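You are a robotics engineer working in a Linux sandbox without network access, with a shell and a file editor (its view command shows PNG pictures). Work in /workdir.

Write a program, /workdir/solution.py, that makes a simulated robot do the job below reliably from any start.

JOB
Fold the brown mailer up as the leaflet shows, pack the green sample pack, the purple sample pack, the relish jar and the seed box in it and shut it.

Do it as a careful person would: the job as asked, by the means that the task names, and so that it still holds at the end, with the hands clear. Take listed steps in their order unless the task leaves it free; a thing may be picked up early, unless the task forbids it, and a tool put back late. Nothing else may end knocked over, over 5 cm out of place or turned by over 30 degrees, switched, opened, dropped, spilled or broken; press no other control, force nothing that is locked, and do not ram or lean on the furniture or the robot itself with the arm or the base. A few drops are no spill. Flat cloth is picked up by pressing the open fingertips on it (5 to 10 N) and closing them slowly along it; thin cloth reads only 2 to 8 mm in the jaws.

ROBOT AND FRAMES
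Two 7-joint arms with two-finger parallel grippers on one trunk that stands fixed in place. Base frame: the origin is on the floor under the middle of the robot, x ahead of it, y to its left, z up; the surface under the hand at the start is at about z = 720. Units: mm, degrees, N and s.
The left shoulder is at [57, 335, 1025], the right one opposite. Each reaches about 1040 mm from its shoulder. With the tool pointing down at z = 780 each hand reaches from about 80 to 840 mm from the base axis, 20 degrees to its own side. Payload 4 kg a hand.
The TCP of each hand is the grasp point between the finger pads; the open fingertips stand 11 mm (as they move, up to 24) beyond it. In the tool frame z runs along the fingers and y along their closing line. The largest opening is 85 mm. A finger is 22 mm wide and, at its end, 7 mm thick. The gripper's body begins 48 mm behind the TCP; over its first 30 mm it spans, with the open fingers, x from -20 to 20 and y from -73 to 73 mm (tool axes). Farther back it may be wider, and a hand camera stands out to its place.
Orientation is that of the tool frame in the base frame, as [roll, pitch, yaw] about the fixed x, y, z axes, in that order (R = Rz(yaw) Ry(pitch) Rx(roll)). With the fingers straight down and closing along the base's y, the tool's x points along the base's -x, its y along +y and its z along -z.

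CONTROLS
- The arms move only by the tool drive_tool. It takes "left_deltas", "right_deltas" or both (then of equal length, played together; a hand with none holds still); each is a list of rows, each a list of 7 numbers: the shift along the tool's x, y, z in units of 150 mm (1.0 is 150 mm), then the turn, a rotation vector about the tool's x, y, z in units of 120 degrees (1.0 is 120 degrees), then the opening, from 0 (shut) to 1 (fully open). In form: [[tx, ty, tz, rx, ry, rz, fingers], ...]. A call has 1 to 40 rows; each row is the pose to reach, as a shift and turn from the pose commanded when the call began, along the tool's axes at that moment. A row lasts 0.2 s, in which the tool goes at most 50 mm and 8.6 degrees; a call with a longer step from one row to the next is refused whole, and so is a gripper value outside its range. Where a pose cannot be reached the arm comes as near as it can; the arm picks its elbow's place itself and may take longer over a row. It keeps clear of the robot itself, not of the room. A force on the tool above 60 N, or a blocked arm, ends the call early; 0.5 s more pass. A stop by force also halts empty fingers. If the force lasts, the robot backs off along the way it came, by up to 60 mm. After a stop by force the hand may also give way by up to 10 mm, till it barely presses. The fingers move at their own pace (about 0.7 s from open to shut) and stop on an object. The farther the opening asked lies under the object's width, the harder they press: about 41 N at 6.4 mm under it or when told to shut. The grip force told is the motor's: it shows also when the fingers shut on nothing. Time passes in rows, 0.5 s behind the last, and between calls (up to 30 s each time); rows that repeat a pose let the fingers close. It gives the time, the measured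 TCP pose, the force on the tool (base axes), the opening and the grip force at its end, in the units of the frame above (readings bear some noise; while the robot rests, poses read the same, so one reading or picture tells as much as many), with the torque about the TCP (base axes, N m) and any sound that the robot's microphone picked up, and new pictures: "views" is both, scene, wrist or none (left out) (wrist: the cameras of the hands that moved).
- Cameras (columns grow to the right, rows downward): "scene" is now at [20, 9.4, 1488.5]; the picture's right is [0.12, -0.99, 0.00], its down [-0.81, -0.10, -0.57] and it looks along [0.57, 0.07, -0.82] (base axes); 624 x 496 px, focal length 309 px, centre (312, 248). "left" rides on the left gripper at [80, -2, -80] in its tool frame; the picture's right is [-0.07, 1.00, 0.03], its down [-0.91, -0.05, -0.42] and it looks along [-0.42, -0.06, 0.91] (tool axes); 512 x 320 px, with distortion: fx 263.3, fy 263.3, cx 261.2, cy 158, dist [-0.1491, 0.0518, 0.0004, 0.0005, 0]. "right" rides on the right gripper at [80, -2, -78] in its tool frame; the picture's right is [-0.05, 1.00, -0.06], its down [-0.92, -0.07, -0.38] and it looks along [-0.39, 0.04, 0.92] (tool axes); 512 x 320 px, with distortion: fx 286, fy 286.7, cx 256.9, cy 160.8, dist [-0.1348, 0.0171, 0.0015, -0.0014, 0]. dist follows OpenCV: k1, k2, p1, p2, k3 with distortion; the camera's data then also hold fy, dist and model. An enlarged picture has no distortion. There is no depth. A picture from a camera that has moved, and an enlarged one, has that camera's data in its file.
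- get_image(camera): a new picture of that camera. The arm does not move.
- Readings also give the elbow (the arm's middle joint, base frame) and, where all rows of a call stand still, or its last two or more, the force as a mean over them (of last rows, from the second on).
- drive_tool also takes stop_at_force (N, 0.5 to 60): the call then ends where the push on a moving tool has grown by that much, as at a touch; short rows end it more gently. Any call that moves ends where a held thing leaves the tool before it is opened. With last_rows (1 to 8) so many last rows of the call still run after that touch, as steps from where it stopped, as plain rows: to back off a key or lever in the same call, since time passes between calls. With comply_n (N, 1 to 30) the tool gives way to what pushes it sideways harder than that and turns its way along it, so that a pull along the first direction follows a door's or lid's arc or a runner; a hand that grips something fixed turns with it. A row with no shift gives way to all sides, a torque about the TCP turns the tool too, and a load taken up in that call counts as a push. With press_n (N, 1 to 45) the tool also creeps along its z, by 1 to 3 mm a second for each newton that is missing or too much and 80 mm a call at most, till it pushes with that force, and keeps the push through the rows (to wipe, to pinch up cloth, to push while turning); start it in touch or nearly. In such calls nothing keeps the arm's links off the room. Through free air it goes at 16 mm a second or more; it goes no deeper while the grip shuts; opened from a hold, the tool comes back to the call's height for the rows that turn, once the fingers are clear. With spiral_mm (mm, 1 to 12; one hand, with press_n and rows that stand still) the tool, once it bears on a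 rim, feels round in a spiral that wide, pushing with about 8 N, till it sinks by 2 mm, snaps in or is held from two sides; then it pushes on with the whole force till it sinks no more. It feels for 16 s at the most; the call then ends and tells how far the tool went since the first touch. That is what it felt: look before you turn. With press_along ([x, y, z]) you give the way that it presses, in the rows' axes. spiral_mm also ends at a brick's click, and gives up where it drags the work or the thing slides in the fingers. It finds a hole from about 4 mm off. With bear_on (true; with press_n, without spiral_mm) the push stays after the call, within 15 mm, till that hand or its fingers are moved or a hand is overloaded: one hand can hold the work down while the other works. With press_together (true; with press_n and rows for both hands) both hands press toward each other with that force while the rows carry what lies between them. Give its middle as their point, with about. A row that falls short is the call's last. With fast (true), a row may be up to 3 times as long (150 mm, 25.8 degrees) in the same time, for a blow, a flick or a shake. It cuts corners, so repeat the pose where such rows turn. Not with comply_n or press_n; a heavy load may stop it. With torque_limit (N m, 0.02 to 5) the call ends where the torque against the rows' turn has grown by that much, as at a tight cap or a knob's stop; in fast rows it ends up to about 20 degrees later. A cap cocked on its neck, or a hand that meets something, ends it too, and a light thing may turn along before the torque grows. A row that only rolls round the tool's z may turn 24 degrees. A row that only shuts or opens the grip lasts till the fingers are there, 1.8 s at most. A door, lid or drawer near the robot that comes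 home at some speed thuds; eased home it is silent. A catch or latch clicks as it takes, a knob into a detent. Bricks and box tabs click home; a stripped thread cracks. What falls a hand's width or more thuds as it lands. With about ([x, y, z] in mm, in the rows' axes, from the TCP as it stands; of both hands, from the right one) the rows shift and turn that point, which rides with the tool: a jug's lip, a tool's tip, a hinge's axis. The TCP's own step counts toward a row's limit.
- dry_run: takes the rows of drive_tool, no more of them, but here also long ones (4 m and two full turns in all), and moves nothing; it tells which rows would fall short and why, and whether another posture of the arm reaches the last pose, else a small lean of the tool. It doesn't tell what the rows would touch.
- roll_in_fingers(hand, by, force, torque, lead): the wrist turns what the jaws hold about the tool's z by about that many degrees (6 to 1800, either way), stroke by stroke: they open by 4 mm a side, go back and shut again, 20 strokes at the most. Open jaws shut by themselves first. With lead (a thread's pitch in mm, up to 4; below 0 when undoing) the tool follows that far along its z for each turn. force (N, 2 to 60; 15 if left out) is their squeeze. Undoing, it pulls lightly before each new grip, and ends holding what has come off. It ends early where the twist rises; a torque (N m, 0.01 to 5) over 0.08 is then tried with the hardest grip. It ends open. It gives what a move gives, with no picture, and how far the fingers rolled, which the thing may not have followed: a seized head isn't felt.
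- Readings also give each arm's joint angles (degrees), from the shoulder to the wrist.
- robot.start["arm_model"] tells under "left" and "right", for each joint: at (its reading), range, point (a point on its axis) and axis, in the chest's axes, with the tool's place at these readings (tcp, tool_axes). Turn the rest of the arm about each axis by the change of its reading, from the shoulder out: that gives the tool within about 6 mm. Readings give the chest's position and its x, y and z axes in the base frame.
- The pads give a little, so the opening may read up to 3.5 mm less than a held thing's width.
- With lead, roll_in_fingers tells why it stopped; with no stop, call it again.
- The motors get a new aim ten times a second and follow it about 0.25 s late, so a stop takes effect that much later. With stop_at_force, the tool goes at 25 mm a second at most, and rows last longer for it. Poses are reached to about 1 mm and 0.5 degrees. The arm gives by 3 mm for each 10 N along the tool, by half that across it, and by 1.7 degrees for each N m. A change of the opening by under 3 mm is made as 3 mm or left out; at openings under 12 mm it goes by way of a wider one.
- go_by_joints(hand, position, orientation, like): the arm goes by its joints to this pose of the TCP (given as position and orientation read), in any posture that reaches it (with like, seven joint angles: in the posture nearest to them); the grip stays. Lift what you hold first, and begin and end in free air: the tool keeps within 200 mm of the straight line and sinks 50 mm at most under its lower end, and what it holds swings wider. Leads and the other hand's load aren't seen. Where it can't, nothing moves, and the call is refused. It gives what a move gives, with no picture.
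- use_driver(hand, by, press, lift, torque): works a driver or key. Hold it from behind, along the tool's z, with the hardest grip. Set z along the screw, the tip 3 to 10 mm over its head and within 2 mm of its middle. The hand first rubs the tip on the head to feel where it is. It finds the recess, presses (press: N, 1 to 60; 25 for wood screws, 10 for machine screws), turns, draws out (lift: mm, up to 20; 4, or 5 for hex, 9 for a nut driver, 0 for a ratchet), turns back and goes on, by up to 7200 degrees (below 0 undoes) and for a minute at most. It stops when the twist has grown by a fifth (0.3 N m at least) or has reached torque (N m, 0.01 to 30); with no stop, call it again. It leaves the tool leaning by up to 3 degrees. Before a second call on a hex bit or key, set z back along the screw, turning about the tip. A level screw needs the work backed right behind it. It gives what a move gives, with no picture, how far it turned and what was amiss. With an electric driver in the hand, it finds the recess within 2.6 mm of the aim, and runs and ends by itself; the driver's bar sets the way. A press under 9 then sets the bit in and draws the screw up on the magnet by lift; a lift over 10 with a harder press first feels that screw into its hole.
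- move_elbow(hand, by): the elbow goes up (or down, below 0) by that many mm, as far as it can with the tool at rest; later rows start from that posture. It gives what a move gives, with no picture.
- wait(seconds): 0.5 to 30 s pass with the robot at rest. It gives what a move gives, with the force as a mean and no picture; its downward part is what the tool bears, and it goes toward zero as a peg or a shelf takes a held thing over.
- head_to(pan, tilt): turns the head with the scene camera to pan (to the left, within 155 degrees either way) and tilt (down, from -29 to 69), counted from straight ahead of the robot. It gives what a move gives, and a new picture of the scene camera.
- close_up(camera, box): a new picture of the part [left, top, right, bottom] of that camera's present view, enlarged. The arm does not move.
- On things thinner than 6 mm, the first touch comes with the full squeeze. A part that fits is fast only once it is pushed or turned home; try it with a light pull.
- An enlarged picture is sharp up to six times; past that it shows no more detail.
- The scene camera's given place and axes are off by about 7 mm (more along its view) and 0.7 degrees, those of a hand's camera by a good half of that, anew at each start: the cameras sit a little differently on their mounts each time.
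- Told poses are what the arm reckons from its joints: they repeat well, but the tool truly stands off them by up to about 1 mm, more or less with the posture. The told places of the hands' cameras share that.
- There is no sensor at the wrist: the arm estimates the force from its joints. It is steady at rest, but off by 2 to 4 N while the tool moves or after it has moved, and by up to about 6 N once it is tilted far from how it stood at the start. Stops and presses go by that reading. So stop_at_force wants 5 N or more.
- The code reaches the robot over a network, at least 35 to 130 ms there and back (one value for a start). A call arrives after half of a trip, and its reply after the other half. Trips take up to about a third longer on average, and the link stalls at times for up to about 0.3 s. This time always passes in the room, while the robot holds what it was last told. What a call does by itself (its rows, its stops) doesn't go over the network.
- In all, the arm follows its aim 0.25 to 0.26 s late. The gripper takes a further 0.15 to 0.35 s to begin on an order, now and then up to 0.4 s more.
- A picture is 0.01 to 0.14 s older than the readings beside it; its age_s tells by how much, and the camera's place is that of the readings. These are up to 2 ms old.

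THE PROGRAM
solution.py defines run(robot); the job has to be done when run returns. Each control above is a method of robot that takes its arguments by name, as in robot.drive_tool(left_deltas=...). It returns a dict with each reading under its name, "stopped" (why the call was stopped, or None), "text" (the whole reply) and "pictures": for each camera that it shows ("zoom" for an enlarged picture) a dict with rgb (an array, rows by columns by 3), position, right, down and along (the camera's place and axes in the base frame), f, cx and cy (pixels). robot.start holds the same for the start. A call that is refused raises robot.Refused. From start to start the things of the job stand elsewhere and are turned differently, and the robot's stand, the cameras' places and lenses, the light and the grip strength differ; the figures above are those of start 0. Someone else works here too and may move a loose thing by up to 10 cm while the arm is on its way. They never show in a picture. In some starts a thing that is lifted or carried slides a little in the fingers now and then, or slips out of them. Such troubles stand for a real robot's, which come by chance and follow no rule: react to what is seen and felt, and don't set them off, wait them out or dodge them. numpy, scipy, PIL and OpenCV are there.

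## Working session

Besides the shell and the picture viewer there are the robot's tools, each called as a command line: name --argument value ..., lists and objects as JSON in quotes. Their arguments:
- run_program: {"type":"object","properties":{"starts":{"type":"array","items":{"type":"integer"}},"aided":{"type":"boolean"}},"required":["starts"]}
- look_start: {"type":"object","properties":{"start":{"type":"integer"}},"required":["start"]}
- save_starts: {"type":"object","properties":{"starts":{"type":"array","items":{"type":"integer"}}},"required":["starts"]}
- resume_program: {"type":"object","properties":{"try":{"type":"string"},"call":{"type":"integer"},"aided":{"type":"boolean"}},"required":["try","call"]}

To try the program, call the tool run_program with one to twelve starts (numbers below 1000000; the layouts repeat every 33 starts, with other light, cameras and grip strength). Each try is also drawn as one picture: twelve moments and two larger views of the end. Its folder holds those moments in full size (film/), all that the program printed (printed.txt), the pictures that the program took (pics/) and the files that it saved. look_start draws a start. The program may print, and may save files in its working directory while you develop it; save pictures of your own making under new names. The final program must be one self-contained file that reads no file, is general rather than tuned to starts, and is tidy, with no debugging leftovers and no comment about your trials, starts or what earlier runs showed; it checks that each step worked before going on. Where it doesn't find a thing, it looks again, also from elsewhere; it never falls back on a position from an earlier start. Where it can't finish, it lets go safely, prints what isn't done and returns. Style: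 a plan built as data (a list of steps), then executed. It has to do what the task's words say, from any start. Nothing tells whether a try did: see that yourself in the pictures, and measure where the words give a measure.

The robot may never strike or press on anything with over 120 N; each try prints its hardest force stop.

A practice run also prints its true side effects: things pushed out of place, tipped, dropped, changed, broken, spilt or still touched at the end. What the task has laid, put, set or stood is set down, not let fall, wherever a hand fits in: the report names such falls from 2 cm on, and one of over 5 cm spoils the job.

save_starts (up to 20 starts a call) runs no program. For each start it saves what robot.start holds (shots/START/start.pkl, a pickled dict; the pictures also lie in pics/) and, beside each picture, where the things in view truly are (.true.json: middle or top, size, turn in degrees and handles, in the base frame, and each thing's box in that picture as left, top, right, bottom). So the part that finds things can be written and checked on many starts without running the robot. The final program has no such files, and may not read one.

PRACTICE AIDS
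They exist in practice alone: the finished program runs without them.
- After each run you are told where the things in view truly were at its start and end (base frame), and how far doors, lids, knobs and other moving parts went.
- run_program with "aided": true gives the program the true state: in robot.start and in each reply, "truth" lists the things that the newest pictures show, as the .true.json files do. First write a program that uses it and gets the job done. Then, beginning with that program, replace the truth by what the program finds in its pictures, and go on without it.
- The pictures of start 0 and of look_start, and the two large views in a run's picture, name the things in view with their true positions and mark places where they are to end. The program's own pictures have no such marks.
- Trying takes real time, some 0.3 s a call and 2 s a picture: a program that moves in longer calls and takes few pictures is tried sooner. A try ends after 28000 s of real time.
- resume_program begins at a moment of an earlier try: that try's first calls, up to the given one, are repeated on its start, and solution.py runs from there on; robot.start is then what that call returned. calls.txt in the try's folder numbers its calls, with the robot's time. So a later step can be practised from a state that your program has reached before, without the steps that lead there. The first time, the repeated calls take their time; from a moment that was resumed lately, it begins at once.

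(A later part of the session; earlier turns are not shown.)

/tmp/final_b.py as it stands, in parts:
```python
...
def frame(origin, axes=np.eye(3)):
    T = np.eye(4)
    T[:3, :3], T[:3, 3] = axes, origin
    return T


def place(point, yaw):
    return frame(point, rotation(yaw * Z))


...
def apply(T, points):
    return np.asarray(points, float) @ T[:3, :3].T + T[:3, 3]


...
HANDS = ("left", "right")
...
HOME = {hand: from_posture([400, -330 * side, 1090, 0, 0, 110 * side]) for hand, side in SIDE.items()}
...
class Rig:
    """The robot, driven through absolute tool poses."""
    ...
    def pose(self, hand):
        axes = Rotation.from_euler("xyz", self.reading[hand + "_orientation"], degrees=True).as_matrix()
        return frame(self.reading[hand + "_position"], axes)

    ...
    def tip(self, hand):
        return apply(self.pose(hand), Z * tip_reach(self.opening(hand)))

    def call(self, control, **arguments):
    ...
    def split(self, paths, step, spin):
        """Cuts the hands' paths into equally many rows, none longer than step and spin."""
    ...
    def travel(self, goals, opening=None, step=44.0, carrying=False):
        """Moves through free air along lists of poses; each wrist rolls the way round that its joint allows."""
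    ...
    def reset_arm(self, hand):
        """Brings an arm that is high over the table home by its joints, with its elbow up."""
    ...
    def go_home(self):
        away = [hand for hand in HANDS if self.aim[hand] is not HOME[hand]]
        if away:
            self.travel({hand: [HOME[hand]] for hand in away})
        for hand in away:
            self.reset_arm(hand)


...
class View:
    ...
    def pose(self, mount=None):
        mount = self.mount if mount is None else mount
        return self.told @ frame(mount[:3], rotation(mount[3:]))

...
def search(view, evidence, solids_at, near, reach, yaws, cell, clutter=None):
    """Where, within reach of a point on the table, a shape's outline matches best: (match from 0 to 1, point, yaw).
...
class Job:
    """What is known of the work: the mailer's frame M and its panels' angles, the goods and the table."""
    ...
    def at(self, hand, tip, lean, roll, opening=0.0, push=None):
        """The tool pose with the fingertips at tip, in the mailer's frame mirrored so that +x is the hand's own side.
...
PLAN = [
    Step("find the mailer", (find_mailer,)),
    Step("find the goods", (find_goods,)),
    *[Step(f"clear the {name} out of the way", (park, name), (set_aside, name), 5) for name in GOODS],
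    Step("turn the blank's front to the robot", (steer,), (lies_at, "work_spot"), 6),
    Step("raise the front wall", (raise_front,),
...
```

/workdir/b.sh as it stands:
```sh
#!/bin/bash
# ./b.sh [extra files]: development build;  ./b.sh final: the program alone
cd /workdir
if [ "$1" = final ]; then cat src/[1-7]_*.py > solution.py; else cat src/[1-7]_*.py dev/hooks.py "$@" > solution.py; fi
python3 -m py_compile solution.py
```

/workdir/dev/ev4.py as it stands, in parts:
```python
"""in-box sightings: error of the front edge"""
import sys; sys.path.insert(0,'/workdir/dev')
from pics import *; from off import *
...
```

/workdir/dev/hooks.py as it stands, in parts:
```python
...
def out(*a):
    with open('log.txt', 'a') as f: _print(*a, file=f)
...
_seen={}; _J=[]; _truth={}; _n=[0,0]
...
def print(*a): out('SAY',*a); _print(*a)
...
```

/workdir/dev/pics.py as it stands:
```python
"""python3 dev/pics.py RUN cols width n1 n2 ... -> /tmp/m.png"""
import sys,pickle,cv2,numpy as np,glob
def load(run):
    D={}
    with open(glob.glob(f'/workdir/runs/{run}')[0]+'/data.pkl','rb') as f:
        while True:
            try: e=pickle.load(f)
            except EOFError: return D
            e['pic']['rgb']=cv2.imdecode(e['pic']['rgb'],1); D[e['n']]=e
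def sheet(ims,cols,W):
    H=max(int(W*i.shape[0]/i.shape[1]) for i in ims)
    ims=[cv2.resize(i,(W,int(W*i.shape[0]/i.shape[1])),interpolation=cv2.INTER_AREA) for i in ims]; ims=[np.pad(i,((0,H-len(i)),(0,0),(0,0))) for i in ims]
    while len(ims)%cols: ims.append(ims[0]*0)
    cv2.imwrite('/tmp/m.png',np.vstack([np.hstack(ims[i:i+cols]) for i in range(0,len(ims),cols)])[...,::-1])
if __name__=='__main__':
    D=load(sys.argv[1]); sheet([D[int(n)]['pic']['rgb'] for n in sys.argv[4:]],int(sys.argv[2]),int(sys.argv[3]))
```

```bash
cd /workdir && python3 - <<'E'
import sys,glob,cv2,json; sys.path.insert(0,'dev')
from pics import sheet
ims=[]
for r in sorted(glob.glob('runs/057_*')):
    f=sorted(glob.glob(r+'/pics/*.png'))
    im=cv2.imread(f[-2]); h,w=im.shape[:2]; im=im[:int(h*.65),int(w*.25):int(w*.75)].copy(); cv2.putText(im,r[-4:],(5,25),0,0.8,(255,255,255),2); ims.append(im[...,::-1])
sheet(ims,4,300)
E
```

```text
(no output)
```

View /tmp/m.png

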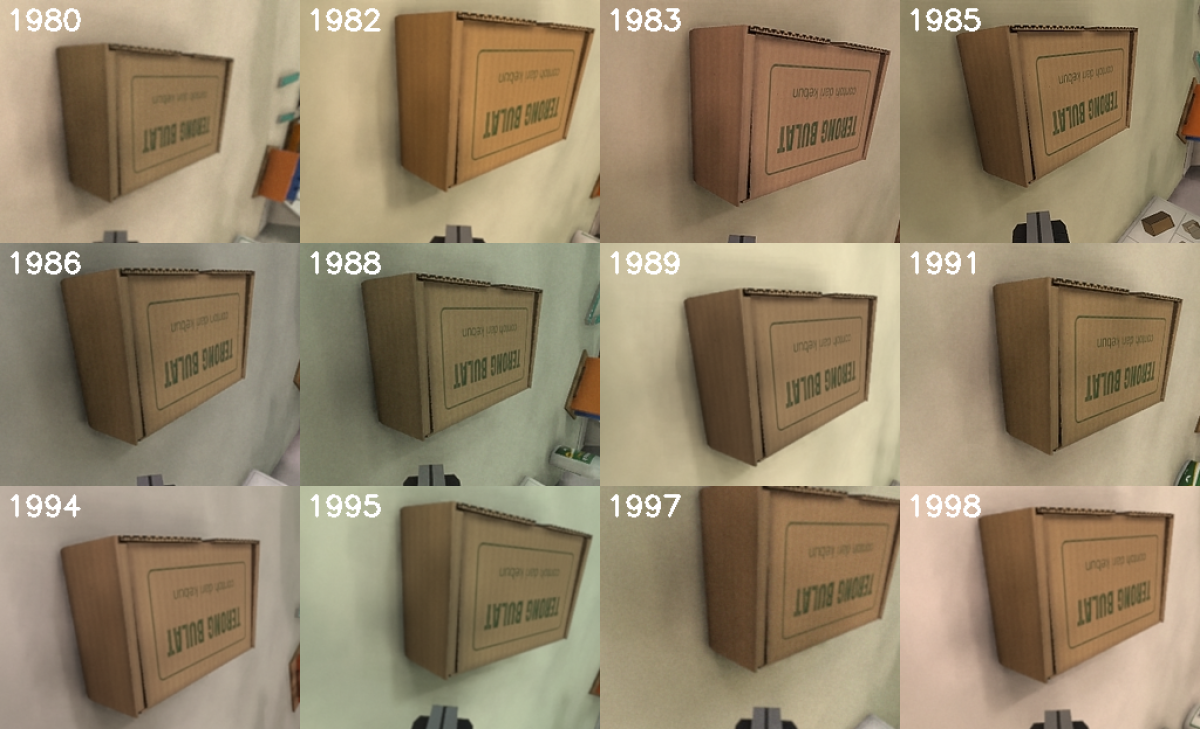

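View /workdir/runs/057_start1985/film.png

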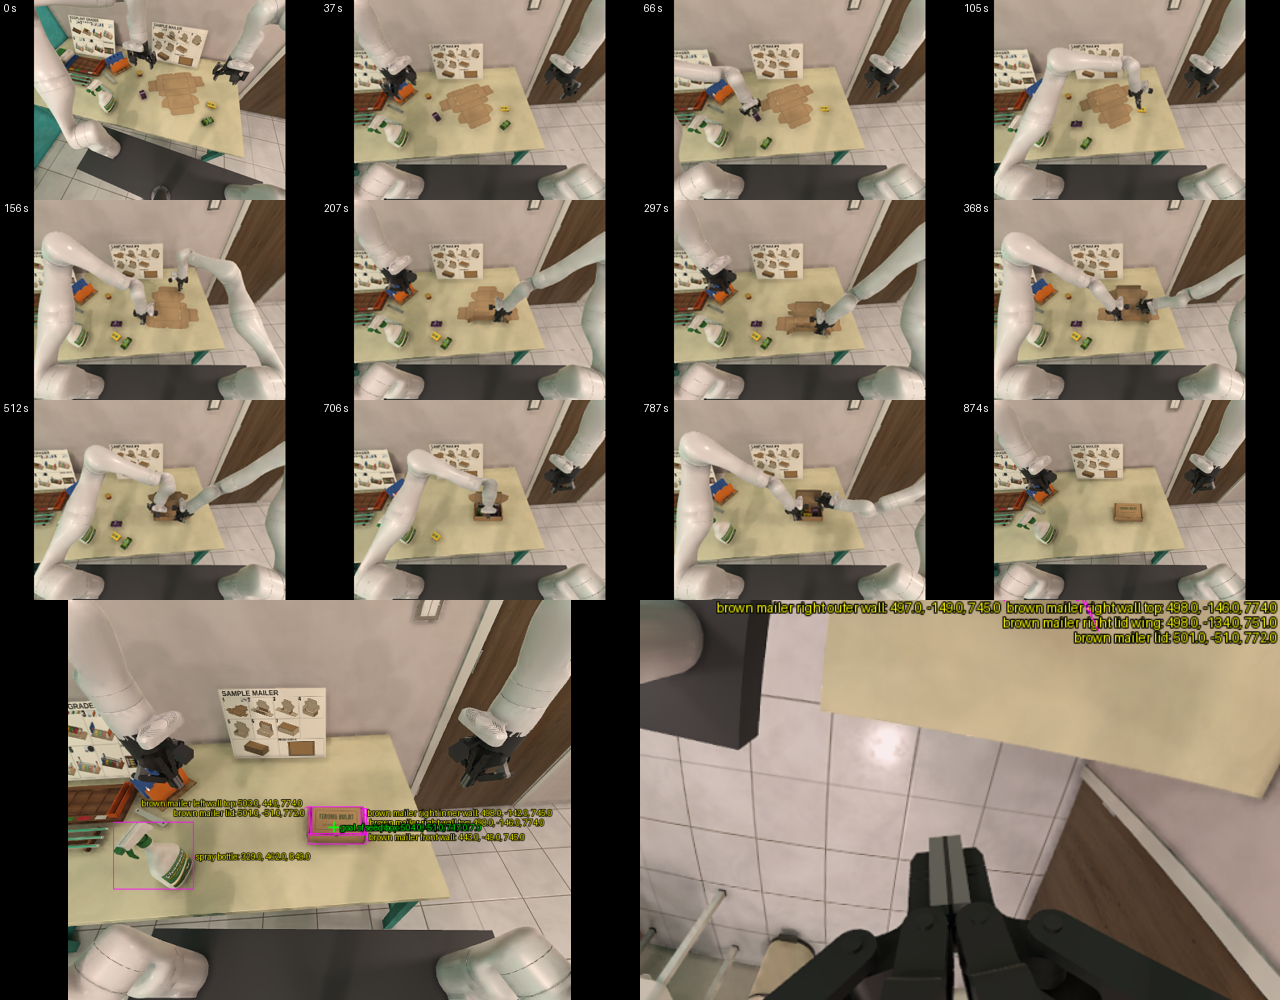

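```bash
cd /workdir && ls runs/057_start1985/film; python3 - <<'E'
import sys,glob,cv2,json,numpy as np; sys.path.insert(0,'dev')
from pics import sheet
ims=[]
g=np.stack(np.meshgrid(np.arange(560,180,-2.),np.arange(680,300,-2.),[720.],indexing='ij'),-1)[:,:,0]
for f in sorted(glob.glob('runs/057_start1985/pics/*.json')):
    j=json.load(open(f))
    if j['position'][2]<1400: continue
    R=np.array([j['right'],j['down'],j['along']]); p=(g-j['position'])@R.T
    uv=(p[...,:2]/p[...,2:]*j['f']+[j['cx'],j['cy']]).astype('f4')
    im=cv2.remap(cv2.imread(f[:-4]+'png'),uv,None,cv2.INTER_LINEAR)
    if im[115,118].sum()==0: continue
    cv2.circle(im,((680-499)//2,(560-307)//2),3,(0,0,255),-1); cv2.circle(im,((680-462)//2,(560-329)//2),3,(255,0,0),-1)
    cv2.putText(im,f.split('/')[-1][:3],(5,20),0,0.6,(255,255,255),2); ims.append(im[...,::-1])
for f in sorted(glob.glob('runs/057_start1985/film/*.png')):
    im=cv2.imread(f); h,w=im.shape[:2]; im=cv2.resize(im[int(h*.5):int(h*.85),:int(w*.3)],(190,190)); cv2.putText(im,f.split('/')[-1][:-4],(5,20),0,0.5,(0,0,255),2); cv2.line(im,(130,0),(130,190),(0,0,255)); ims.append(im[...,::-1])
sheet(ims,7,180)
E
```

```text
00_0s.png
01_37s.png
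02_66s.png
03_105s.png
04_156s.png
05_207s.png
06_297s.png
07_368s.png
08_512s.png
09_706s.png
10_787s.png
11_874s.png
```

View /tmp/m.png

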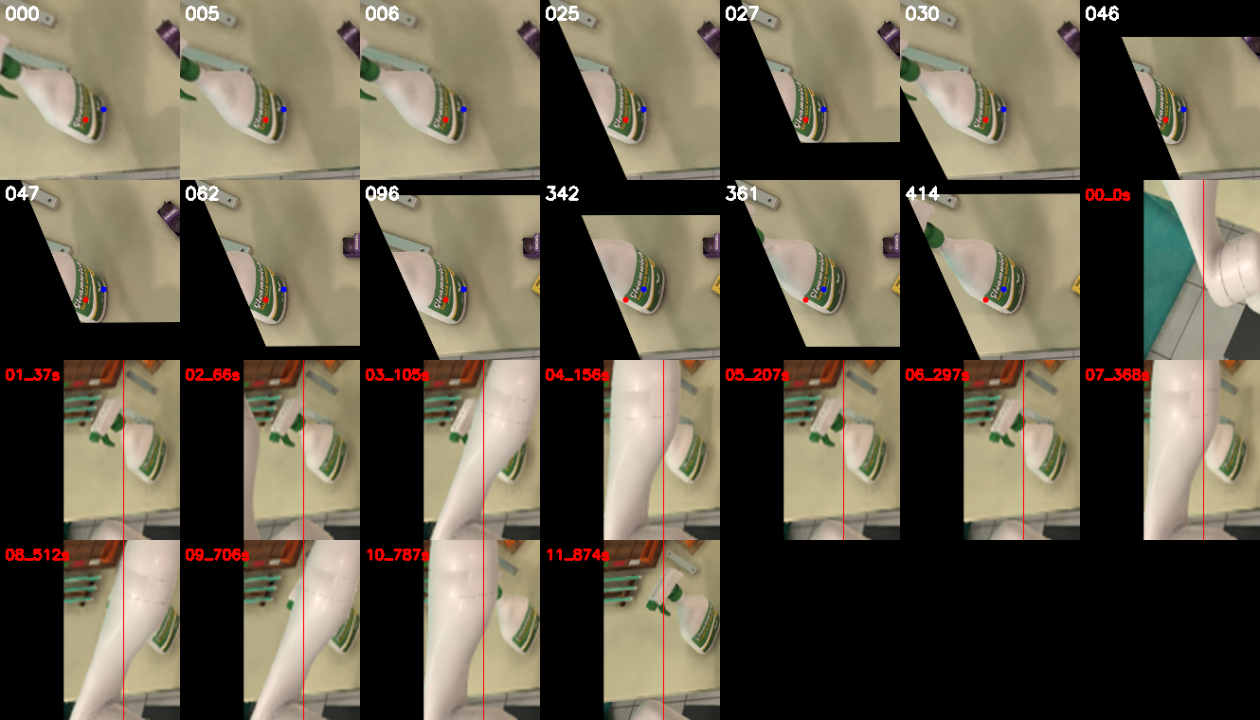

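```bash
cd /workdir && cat > /tmp/bot.py <<'E'

del PLAN[18:]
_l0=_log
def _log(self,control,k,r):
    _l0(self,control,k,r)
    for t in r.get('truth') or []:
        if t['name']=='spray bottle':
            v=str(np.round(t['centre']))
            if v!=_seen.get('bottle'): out('BOTTLE',v,t['yaw'],t['tilt'])
            _seen['bottle']=v; _seen['bn']=_n[1]
    if 'left_deltas' in k: out('ARM',_seen.get('bn')==_n[1],np.round(r['left_elbow']),np.round(apply(self.pose('left'),-310*Z)),np.round(self.tip('left')))
_d0=Rig.drive
def drive(self,*a,**k):
    r=_d0(self,*a,**k)
    if any(w in _seen.get('step','') for w in ('right ears','side wall','left inner')): self.call('close_up',camera='scene',box=[0,200,200,400])
    return r
Rig.drive=drive
E
./b.sh /tmp/bot.py
```

```text
(no output)
```

run_program --starts '[1985]' --aided true

```text
start 1985: the program ran to its end; ended at 578 s after 358 calls; force stops 0; side effects: none; picture: runs/058_start1985/film.png
truly, at the start (base frame, mm): brown mailer middle [664.0, 113.0, 716.0], turned 115.0 degrees; sample pack middle [411.0, -167.0, 731.0], turned 42.0 degrees; brown mailer inside top [661.0, 111.0, 717.0], turned 115.0 degrees; sample pack middle [476.0, 320.0, 731.0], turned 130.0 degrees; relish jar middle [661.0, 426.0, 733.0], turned 81.0 degrees; seed box middle [544.0, -177.0, 723.0], turned -3.0 degrees; brown mailer left lid wing middle [557.0, -58.0, 716.0], turned to 0.0 degrees (shut 90.0, open 0.0); brown mailer right back ear middle [537.0, 185.0, 716.0], turned to 0.0 degrees (shut 90.0, open 0.0); brown mailer right inner wall middle [582.0, 286.0, 716.0], turned to 0.0 degrees (shut 90.0, open 0.0); brown mailer left back ear middle [640.0, -31.0, 716.0], turned to 0.0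 degrees (shut 90.0, open 0.0); brown mailer right wall top middle [596.0, 258.0, 716.0], turned to 0.0 degrees (shut 90.0, open 0.0); brown mailer tuck flap middle [439.0, 6.0, 716.0], turned to -0.0 degrees (shut 90.0, open 0.0); brown mailer right lid wing middle [464.0, 138.0, 716.0], turned to 0.0 degrees (shut 90.0, open 0.0); brown mailer right outer wall middle [610.0, 228.0, 716.0], turned to -0.0 degrees (shut 90.0, open 0.0); brown mailer lid middle [511.0, 40.0, 716.0], turned to -0.0 degrees (shut 90.0, open 0.0); spray bottle middle [307.0, 499.0, 849.0], turned -2.0 degrees
truly, at the end (base frame, mm): brown mailer middle [501.0, -52.0, 716.0], turned -91.0 degrees; sample pack middle [286.0, 214.0, 731.0], turned 60.0 degrees; brown mailer inside top [505.0, -52.0, 717.0], turned -91.0 degrees; sample pack middle [419.0, 306.0, 731.0], turned 180.0 degrees; relish jar middle [661.0, 426.0, 733.0], turned 81.0 degrees; seed box middle [329.0, 290.0, 723.0], turned -30.0 degrees; spray bottle middle [327.0, 467.0, 849.0], turned -9.0 degrees; brown mailer right lid wing middle [555.0, -162.0, 830.0], turned to 4.1 degrees (shut 90.0, open 0.0); brown mailer tuck flap middle [545.0, -53.0, 905.0], turned to 32.1 degrees (shut 90.0, open 0.0); brown mailer right wall top middle [499.0, -148.0, 774.0], turned to 93.6 degrees (shut 90.0, open 0.0); brown mailer right front ear middle [468.0, -147.0, 744.0], turned to 89.5 degrees (shut 90.0, open 0.0); brown mailer right outer wall middle [499.0, -151.0, 745.0], turned to 89.5 degrees (shut 90.0, open 0.0); brown mailer right inner wall middle [499.0, -144.0, 745.0], turned to 85.7 degrees (shut 90.0, open 0.0); brown mailer left lid wing middle [560.0, 55.0, 830.0], turned to 1.4 degrees (shut 90.0, open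 0.0); brown mailer lid middle [558.0, -53.0, 829.0], turned to -0.2 degrees (shut 90.0, open 0.0); brown mailer right back ear middle [531.0, -148.0, 744.0], turned to 89.5 degrees (shut 90.0, open 0.0)
truly, parts that move: brown mailer left lid wing turns from 90 (shut) to 0 (open) degrees: 0 at the start, -0.2 to 10 on the way, 1.4 at the end; brown mailer right back ear turns from 90 (shut) to 0 (open) degrees: 0 at the start, -42.4 to 156 on the way, 89.5 at the end; brown mailer right inner wall turns from 90 (shut) to 0 (open) degrees: 0 at the start, 0 to 111.5 on the way, 85.7 at the end; brown mailer left back ear turns from 90 (shut) to 0 (open) degrees: 0 at the start, -42.4 to 153.9 on the way, 89.5 at the end; brown mailer right wall top turns from 90 (shut) to 0 (open) degrees: 0 at the start, 0 to 98.7 on the way, 93.6 at the end; brown mailer tuck flap turns from 90 (shut) to 0 (open) degrees: -0 at the start, -0 to 71.6 on the way, 32.1 at the end; brown mailer right lid wing turns from 90 (shut) to 0 (open) degrees: 0 at the start, -0.6 to 11.5 on the way, 4.1 at the end; brown mailer right outer wall turns from 90 (shut) to 0 (open) degrees: -0 at the start, -0.1 to 90.9 on the way, 89.5 at the end
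The mailer is folded, packed and shut.
```

```bash
cd /workdir && ./b.sh final; grep -B4 -A2 BOTTLE runs/058_start1985/log.txt | cut -c1-150; grep -c "ARM True" runs/058_start1985/log.txt; python3 - <<'E'
import re,numpy as np
best=[]; step=''
for l in open('/workdir/runs/058_start1985/log.txt'):
    if l.startswith('STEP'): step=l.strip()
    if l.startswith('ARM'):
        p=np.array([float(x) for x in re.findall(r'-?\d+\.',l)]).reshape(3,3); p=np.vstack([[57,335,1025],p])
        pts=np.vstack([np.linspace(a,b,30) for a,b in zip(p,p[1:])]); B=np.linspace((307,499,716),(307,499,982),20)
        best.append((round(np.linalg.norm(pts[:,None]-B,axis=2).min()),step))
print(sorted(best)[:6])
E
```

```text
STEP 0 #0 [0] find the mailer
  #1 [1] call:1644 l[-130.2 271.9 359.6] F[-1 2 -2] o85.1/0 r[-79.4 -155. 359.7] F[-1 0 0] o85.1/0 M=664,113,716y115t0 sam[411,-167,731]y42t0 sam[476,
BOTTLE [307. 499. 849.] -2.0 0
ARM True [ 219.  462. 1392.] [ 469.  272. 1400.] [ 470.  272. 1080.]
  #4 [10] call:1644 
--
  #316 [510] call:1644 pic106 
  #317 [512] call:1644 r[42.2 -107. 129.9] F[0 -1 -2] o26.1/0 
  #318 [512] call:1644 pic107 
  #319 [514] call:1644 l[-380. -106.2 350.2] F[2 0 1] o0.0/17 r[280.3 -100. 351.3] F[1 0 -1] o26.1/0 
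BOTTLE [327. 467. 849.] -9.0 0
ARM True [ 102.  433. 1431.] [ 398.  331. 1399.] [ 400.  330. 1066.]
  #320 [514] call:1644 pic108 
27
[(91, 'STEP 16 #255 [452] roll the left inner wall in'), (93, 'STEP 16 #255 [452] roll the left inner wall in'), (94, 'STEP 16 #255 [452] roll the left inner wall in'), (97, 'STEP 16 #255 [452] roll the left inner wall in'), (100, 'STEP 12 #140 [285] fold the left ears in'), (107, 'STEP 10 #116 [221] raise the back wall')]
```

```bash
cd /workdir && python3 - <<'E'
import re,numpy as np
step='';prev=''
for l in open('/workdir/runs/058_start1985/log.txt'):
    if l.startswith('STEP'): step=l.split()[1]
    if l.startswith('  #'): prev=l
    if l.startswith('ARM'):
        p=np.array([float(x) for x in re.findall(r'-?\d+\.',l)]).reshape(3,3); p=np.vstack([[57,335,1025],p])
        pts=np.vstack([np.linspace(a,b,30) for a,b in zip(p,p[1:])]); B=np.linspace((307,499,716),(307,499,982),20)
        d=round(np.linalg.norm(pts[:,None]-B,axis=2).min())
        if d<150 or step=='16': print(step,prev.split()[0],d,re.search(r'l\[.*?\] F\[.*?\]',prev).group(0),re.sub(r'[. ]+',' ',l[4:].strip()))
E
python3 - <<'E'
import sys; sys.path.insert(0,'/workdir/dev')
from pics import *
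D=load('058_start1985'); ims=[]
for n,e in D.items():
    if 255<e['call']<322 and e['by']=='drive':
        im=e['pic']['rgb'].copy(); cv2.putText(im,str(e['call']),(10,60),0,2,(255,0,0),4); ims.append(im)
sheet(ims,8,155)
E
```

```text
10 #117 112 l[-145.5 -25.2 14.5] F[0 1 -2] False [ 369 593 1136 ] [404 331 966 ] [402 95 730 ]
10 #118 107 l[-144.7 -25.1 5.9] F[-9 -5 41] False [ 373 590 1133 ] [401 334 954 ] [402 95 722 ]
10 #126 147 l[-145.2 -25.4 100.7] F[1 -1 0] False [ 335 613 1172 ] [ 404 330 1053 ] [402 95 816 ]
12 #144 100 l[-118.4 99.7 25.7] F[0 0 0] False [ 415 542 1105 ] [561 292 985 ] [604 68 741 ]
16 #264 93 l[-111.8 125.6 122. ] F[2 1 0] False [ 425 530 1091 ] [ 632 295 1074 ] [629 60 838 ]
16 #266 107 l[-112.6 44.5 122.5] F[1 3 1] False [ 395 567 1116 ] [ 549 297 1074 ] [548 61 838 ]
16 #268 97 l[-195.3 84.4 122.2] F[1 0 2] False [ 372 604 1091 ] [ 591 380 1074 ] [589 143 838 ]
16 #270 153 l[-234.8 -8.9 44.3] F[0 0 -1] False [ 344 603 1174 ] [ 465 339 1054 ] [496 184 760 ]
16 #272 108 l[-102.9 -8.3 68.7] F[0 -1 -1] False [ 391 574 1116 ] [ 473 287 1020 ] [495 52 784 ]
16 #274 198 l[-87.6 -7.8 62.4] F[-4 -2 19] False [ 411 437 1231 ] [ 464 164 1085 ] [495 37 778 ]
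16 #277 150 l[-169.7 -8. 85.5] F[2 -1 1] False [ 359 586 1175 ] [ 468 310 1073 ] [496 119 801 ]
16 #279 91 l[-112.1 125.2 121.7] F[-1 0 -2] False [ 424 532 1088 ] [ 630 296 1073 ] [629 60 837 ]
16 #281 109 l[-113.7 48.6 124.3] F[-1 5 3] False [ 394 568 1119 ] [ 549 299 1075 ] [552 62 840 ]
16 #283 94 l[-194.9 84.2 122.1] F[2 1 0] False [ 372 605 1087 ] [ 590 380 1073 ] [588 143 838 ]
16 #285 116 l[-150. -7.9 89.1] F[2 2 0] False [ 358 614 1114 ] [ 473 333 1037 ] [496 99 805 ]
16 #287 176 l[-76.8 -8.4 49.9] F[1 -1 -1] False [ 416 466 1204 ] [ 466 201 1044 ] [495 26 766 ]
16 #289 265 l[-88.3 -8.3 26.4] F[3 1 -1] False [ 412 221 1227 ] [ 461 -42 1063 ] [495 37 742 ]
16 #291 267 l[-92.9 -8.8 27.1] F[3 1 -1] False [ 411 214 1226 ] [ 460 -48 1062 ] [494 42 743 ]
16 #293 266 l[-96.1 -7.7 29.1] F[3 1 -2] False [ 411 220 1229 ] [ 462 -43 1065 ] [495 45 745 ]
16 #295 266 l[-99.1 -7.4 30.2] F[1 1 0] False [ 411 222 1231 ] [ 462 -41 1066 ] [496 48 746 ]
16 #297 266 l[-99.9 -7.9 29.4] F[5 2 -1] False [ 410 220 1231 ] [ 461 -42 1065 ] [495 49 745 ]
16 #299 242 l[-102.7 -7.1 15.2] F[5 -1 5] False [ 419 308 1244 ] [ 460 55 1063 ] [496 52 731 ]
16 #301 244 l[-95. -7.4 13.9] F[3 0 -1] False [ 420 298 1241 ] [ 460 44 1061 ] [496 44 730 ]
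16 #303 253 l[-94.8 -15.4 78.6] F[2 0 0] False [ 395 312 1279 ] [ 452 44 1126 ] [488 44 794 ]
16 #305 251 l[-94.9 -7.7 71.9] F[2 0 0] False [ 399 311 1273 ] [ 459 44 1119 ] [495 44 788 ]
16 #307 249 l[-93.2 -8. 60.7] F[-2 -5 32] False [ 405 309 1265 ] [ 459 43 1108 ] [495 42 776 ]
16 #309 250 l[-95.3 -7.5 70.1] F[0 -1 2] False [ 401 312 1271 ] [ 460 44 1117 ] [496 44 786 ]
16 #311 243 l[-109.3 -25.5 110.3] F[2 0 -1] False [ 374 385 1299 ] [ 443 116 1153 ] [478 58 826 ]
16 #319 210 l[-380. -106.2 350.2] F[2 0 1] True [ 102 433 1431 ] [ 398 331 1399 ] [ 400 330 1066 ]Traceback (most recent call last):
  File "<stdin>", line 7, in <module>
  File "/workdir/dev/pics.py", line 11, in sheet
    H=max(int(W*i.shape[0]/i.shape[1]) for i in ims)
ValueError: max() iterable argument is empty
```

View /tmp/m.png

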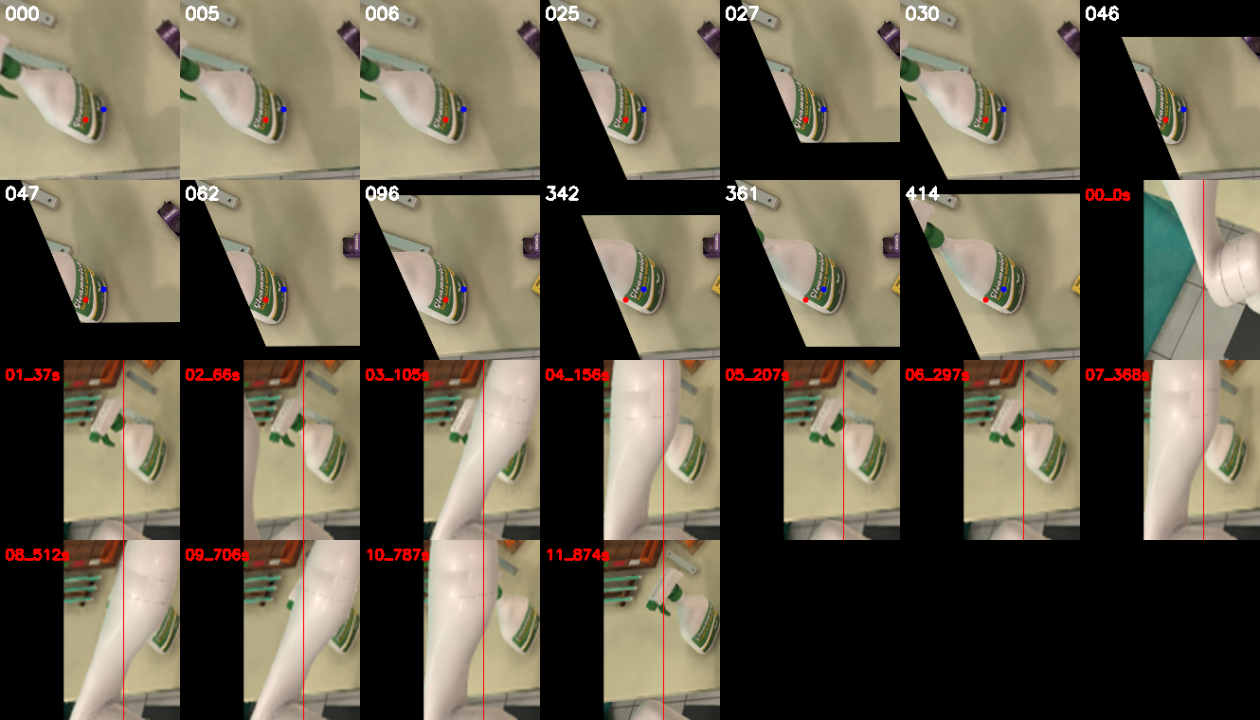

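```bash
cd /workdir && python3 - <<'E'
import pickle,glob,numpy as np
for r in sorted(glob.glob('runs/04[0-9]_*')+glob.glob('runs/052_*')):
    T=[]
    try:
        with open(r+'/data.pkl','rb') as f:
            while True: T+=pickle.load(f).get('truth') or []
    except (EOFError,FileNotFoundError): pass
    P={}
    for t in T:
        if not t['name'].startswith(('brown','sample','relish','seed')): P.setdefault(t['name'],set()).add(tuple(np.round(t['centre'][:2]).astype(int).tolist()))
    s={n:sorted(p) for n,p in P.items() if any(0<np.hypot(a[0]-b[0],a[1]-b[1])<(60 if 'spray' in n else 30) for a in p for b in p)}
    if s: print(r,str(s)[:200])
E
cat > /tmp/el.py <<'E'

def run(robot):
    job=Job(robot); _J.append(job); rig=job.rig
    rig.drive({hand: [frame((*T[:2, 3], HOME[hand][2, 3]), T[:3, :3])] for hand, T in rig.aim.items()})
    for hand in HANDS: rig.reset_arm(hand)
    job.M=place((505,-50,735),-90)
    def show(w,h): out('E',w,np.round(rig.reading[h+'_elbow']),np.round(rig.reading[h+'_joint angles']))
    out('E',[j['range'] for j in robot.start['arm_model']['left']['joints']] if 'joints' in robot.start['arm_model']['left'] else str(robot.start['arm_model']['left'])[:600])
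    h='left'
    for mode in ('plain','home','first'):
      for name,poses in (('seat',[job.at(h,(x,y,122),(45,0),170) for x,y in ((195,60),(180,125),(112,125),(112,44),(195,85))]),
                       ('wing',[job.at(h,(190,20,130),(58,0),90),job.at(h,(180,90,120),(58,0),90),job.at(h,(100,20,113),(58,-20),84),job.at(h,(50,50,113),(58,-50),72)])):
        try:
            if mode=='home':
                rig.call('move_elbow',hand=h,by=100); show('home',h)
            for i,p in enumerate(poses):
                rig.travel({h:[p]},0); show(f'{mode} {name}{i}',h)
                if i==0 and mode=='first': r=rig.call('move_elbow',hand=h,by=130); show('raised',h)
        except Trouble as t: out('E',t)
        rig.go_home()
E
./b.sh /tmp/el.py
```

```text
runs/040_start3 {'spray bottle': [(416, 438), (417, 438)]}
runs/043_start5 {'spray bottle': [(307, 499), (331, 457)]}
runs/049_start5 {'spray bottle': [(306, 499), (307, 499), (331, 455)]}
```

run_program --starts '[0]' --aided true

```text
start 0: the program ran to its end; ended at 92 s after 46 calls; force stops 0; side effects: none; picture: runs/059_start0/film.png
truly, at the start (base frame, mm): brown mailer middle [546.0, 57.0, 721.0], turned -19.0 degrees; sample pack middle [791.0, 355.0, 736.0], turned -71.0 degrees; brown mailer inside top [548.0, 61.0, 723.0], turned -19.0 degrees; sample pack middle [559.0, 458.0, 736.0], turned 175.0 degrees; relish jar middle [598.0, -286.0, 736.0], turned 99.0 degrees; seed box middle [494.0, -126.0, 728.0], turned -15.0 degrees; brown mailer left lid wing middle [500.0, 254.0, 721.0], turned to 0.0 degrees (shut 90.0, open 0.0); brown mailer tuck flap middle [629.0, 293.0, 721.0], turned to -0.0 degrees (shut 90.0, open 0.0); brown mailer lid middle [602.0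, 217.0, 721.0], turned to -0.0 degrees (shut 90.0, open 0.0); brown mailer left back ear middle [461.0, 176.0, 721.0], turned to 0.0 degrees (shut 90.0, open 0.0); brown mailer back wall middle [575.0, 138.0, 721.0], turned to -0.0 degrees (shut 90.0, open 0.0); brown mailer front wall middle [518.0, -23.0, 721.0], turned to 0.0 degrees (shut 90.0, open 0.0); brown mailer right front ear middle [632.0, -62.0, 721.0], turned to -0.0 degrees (shut 90.0, open 0.0); brown mailer right lid wing middle [705.0, 183.0, 721.0], turned to 0.0 degrees (shut 90.0, open 0.0); brown mailer left outer wall middle [426.0, 99.0, 721.0], turned to -0.0 degrees (shut 90.0, open 0.0); brown mailer left front ear middle [406.0, 17.0, 721.0], turned to -0.0 degrees (shut 90.0, open 0.0)
truly, at the end (base frame, mm): brown mailer middle [546.0, 57.0, 721.0], turned -19.0 degrees; sample pack middle [791.0, 355.0, 736.0], turned -71.0 degrees; brown mailer inside top [548.0, 61.0, 723.0], turned -19.0 degrees; sample pack middle [559.0, 458.0, 736.0], turned 175.0 degrees; relish jar middle [598.0, -286.0, 736.0], turned 99.0 degrees; seed box middle [494.0, -126.0, 728.0], turned -15.0 degrees; brown mailer left lid wing middle [500.0, 254.0, 721.0], turned to 0.0 degrees (shut 90.0, open 0.0); brown mailer left back ear middle [461.0, 176.0, 721.0], turned to 0.0 degrees (shut 90.0, open 0.0); brown mailer left inner wall middle [365.0, 120.0, 721.0], turned to 0.0 degrees (shut 90.0, open 0.0); brown mailer left wall top middle [395.0, 110.0, 721.0], turned to 0.0 degrees (shut 90.0, open 0.0); brown mailer tuck flap middle [629.0, 293.0, 721.0], turned to -0.0 degrees (shut 90.0, open 0.0); brown mailer lid middle [602.0, 217.0, 721.0], turned to -0.0 degrees (shut 90.0, open 0.0); brown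 mailer left outer wall middle [426.0, 99.0, 721.0], turned to -0.0 degrees (shut 90.0, open 0.0)
truly, parts that move: brown mailer left lid wing turns from 90 (shut) to 0 (open) degrees: 0 at the start, 0 to 0 on the way, 0 at the end; brown mailer tuck flap turns from 90 (shut) to 0 (open) degrees: -0 at the start, -0 to -0 on the way, -0 at the end; brown mailer lid turns from 90 (shut) to 0 (open) degrees: -0 at the start, -0 to -0 on the way, -0 at the end; brown mailer left back ear turns from 90 (shut) to 0 (open) degrees: 0 at the start, 0 to 0 on the way, 0 at the end; brown mailer back wall turns from 90 (shut) to 0 (open) degrees: -0 at the start, -0 to -0 on the way, -0 at the end; brown mailer front wall turns from 90 (shut) to 0 (open) degrees: 0 at the start, 0 to 0 on the way, 0 at the end; brown mailer right front ear turns from 90 (shut) to 0 (open) degrees: -0 at the start, -0 to -0 on the way, -0 at the end; brown mailer right lid wing turns from 90 (shut) to 0 (open) degrees: 0 at the start, 0 to 0 on the way, 0 at the end
```

```bash
cd /workdir && ./b.sh final; grep -E "^E|REFUSED" runs/059_start0/log.txt | sed -E 's/[. ]+/ /g'
```

```text
E {'at': [-30 23, 35 73, -52 76, 84 33, 28 85, 74 25, 154 85], 'range': [[-175 0, 175 0], [-126 0, 126 0], [-175 0, 175 0], [2 0, 145 0], [-175 0, 175 0], [-117 0, 117 0], [-175 0, 175 0]], 'point': [[60 0, 330 0, -128 4], [57 3, 334 6, 0 0], [160 2, 402 0, 170 8], [264 7, 458 4, 344 5], [444 7, 367 7, 291 0], [536 9, 324 2, 262 2], [536 8, 324 0, 94 8]], 'axis': [[0 0, 0 0, -1 0], [-0 5035, 0 864, 0 0], [0 5045, 0 294, 0 8118], [0 2538, 0 8482, -0 4649], [0 8711, -0 4093, -0 2713], [0 4252, 0 9051, -0 0005], [-0 0001, -0 0005, -1 0]], 'slides': [False, False, False, False, False, False, False],
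E plain seat0 [ 358 616 1107 ] [-42 80 -86 91 44 55 134 ]
E plain seat1 [ 396 573 1095 ] [-34 81 -86 76 43 61 139 ]
E plain seat2 [ 421 531 1105 ] [-28 80 -84 76 44 56 134 ]
E plain seat3 [ 393 566 1129 ] [-34 77 -83 95 47 46 125 ]
E plain seat4 [ 370 604 1102 ] [-40 80 -86 86 44 58 137 ]
E plain wing0 [ 321 639 1140 ] [-48 75 -72 99 14 41 83 ]
E plain wing1 [ 364 606 1118 ] [-41 78 -71 84 14 48 84 ]
E plain wing2 [ 361 597 1148 ] [-40 74 -69 114 37 10 57 ]
E plain wing3 [ 410 453 1224 ] [-18 62 -50 128 13 -41 66 ]
E home [ 93 386 1441 ] [-52 10 -60 93 9 82 101 ]
E home seat0 [ 350 587 1190 ] [-40 68 -70 92 22 46 152 ]
E home seat1 [ 389 552 1166 ] [-33 71 -69 76 22 54 153 ]
E home seat2 [ 411 508 1172 ] [-26 70 -68 76 22 49 148 ]
E home seat3 [ 378 537 1207 ] [-32 65 -68 96 22 37 144 ]
E home seat4 [ 362 580 1177 ] [-38 70 -70 86 22 50 152 ]
E home [ 94 388 1440 ] [-53 10 -61 93 9 82 100 ]
E home wing0 [ 326 603 1203 ] [-44 66 -59 100 -10 41 104 ]
E home wing1 [ 367 573 1178 ] [-37 69 -56 85 -9 47 102 ]
E home wing2 [ 361 576 1185 ] [-38 68 -63 114 -16 8 107 ]
E home wing3 [ 419 513 1148 ] [-26 74 -65 127 -5 -40 93 ]
E first seat0 [ 357 616 1110 ] [-42 79 -86 91 44 54 134 ]
E raised [ 347 557 1233 ] [-37 61 -59 91 5 45 165 ]
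E first seat1 [ 387 537 1190 ] [-31 68 -62 76 12 53 160 ]
E first seat2 [ 408 494 1194 ] [-24 67 -61 76 12 48 155 ]
E first seat3 [ 374 523 1228 ] [-30 62 -63 96 12 36 152 ]
E first seat4 [ 360 566 1201 ] [-37 66 -64 86 14 48 159 ]
E first wing0 [ 320 640 1140 ] [-49 75 -72 100 14 41 83 ]
E raised [ 335 542 1262 ] [-36 56 -41 100 -34 47 124 ]
E first wing1 [ 377 514 1232 ] [-29 61 -37 85 -32 53 119 ]
E first wing2 [ 362 554 1214 ] [-35 64 -57 114 -51 12 140 ]
E first wing3 [ 420 548 1036 ] [-30 89 -80 128 -24 -46 123 ]
```

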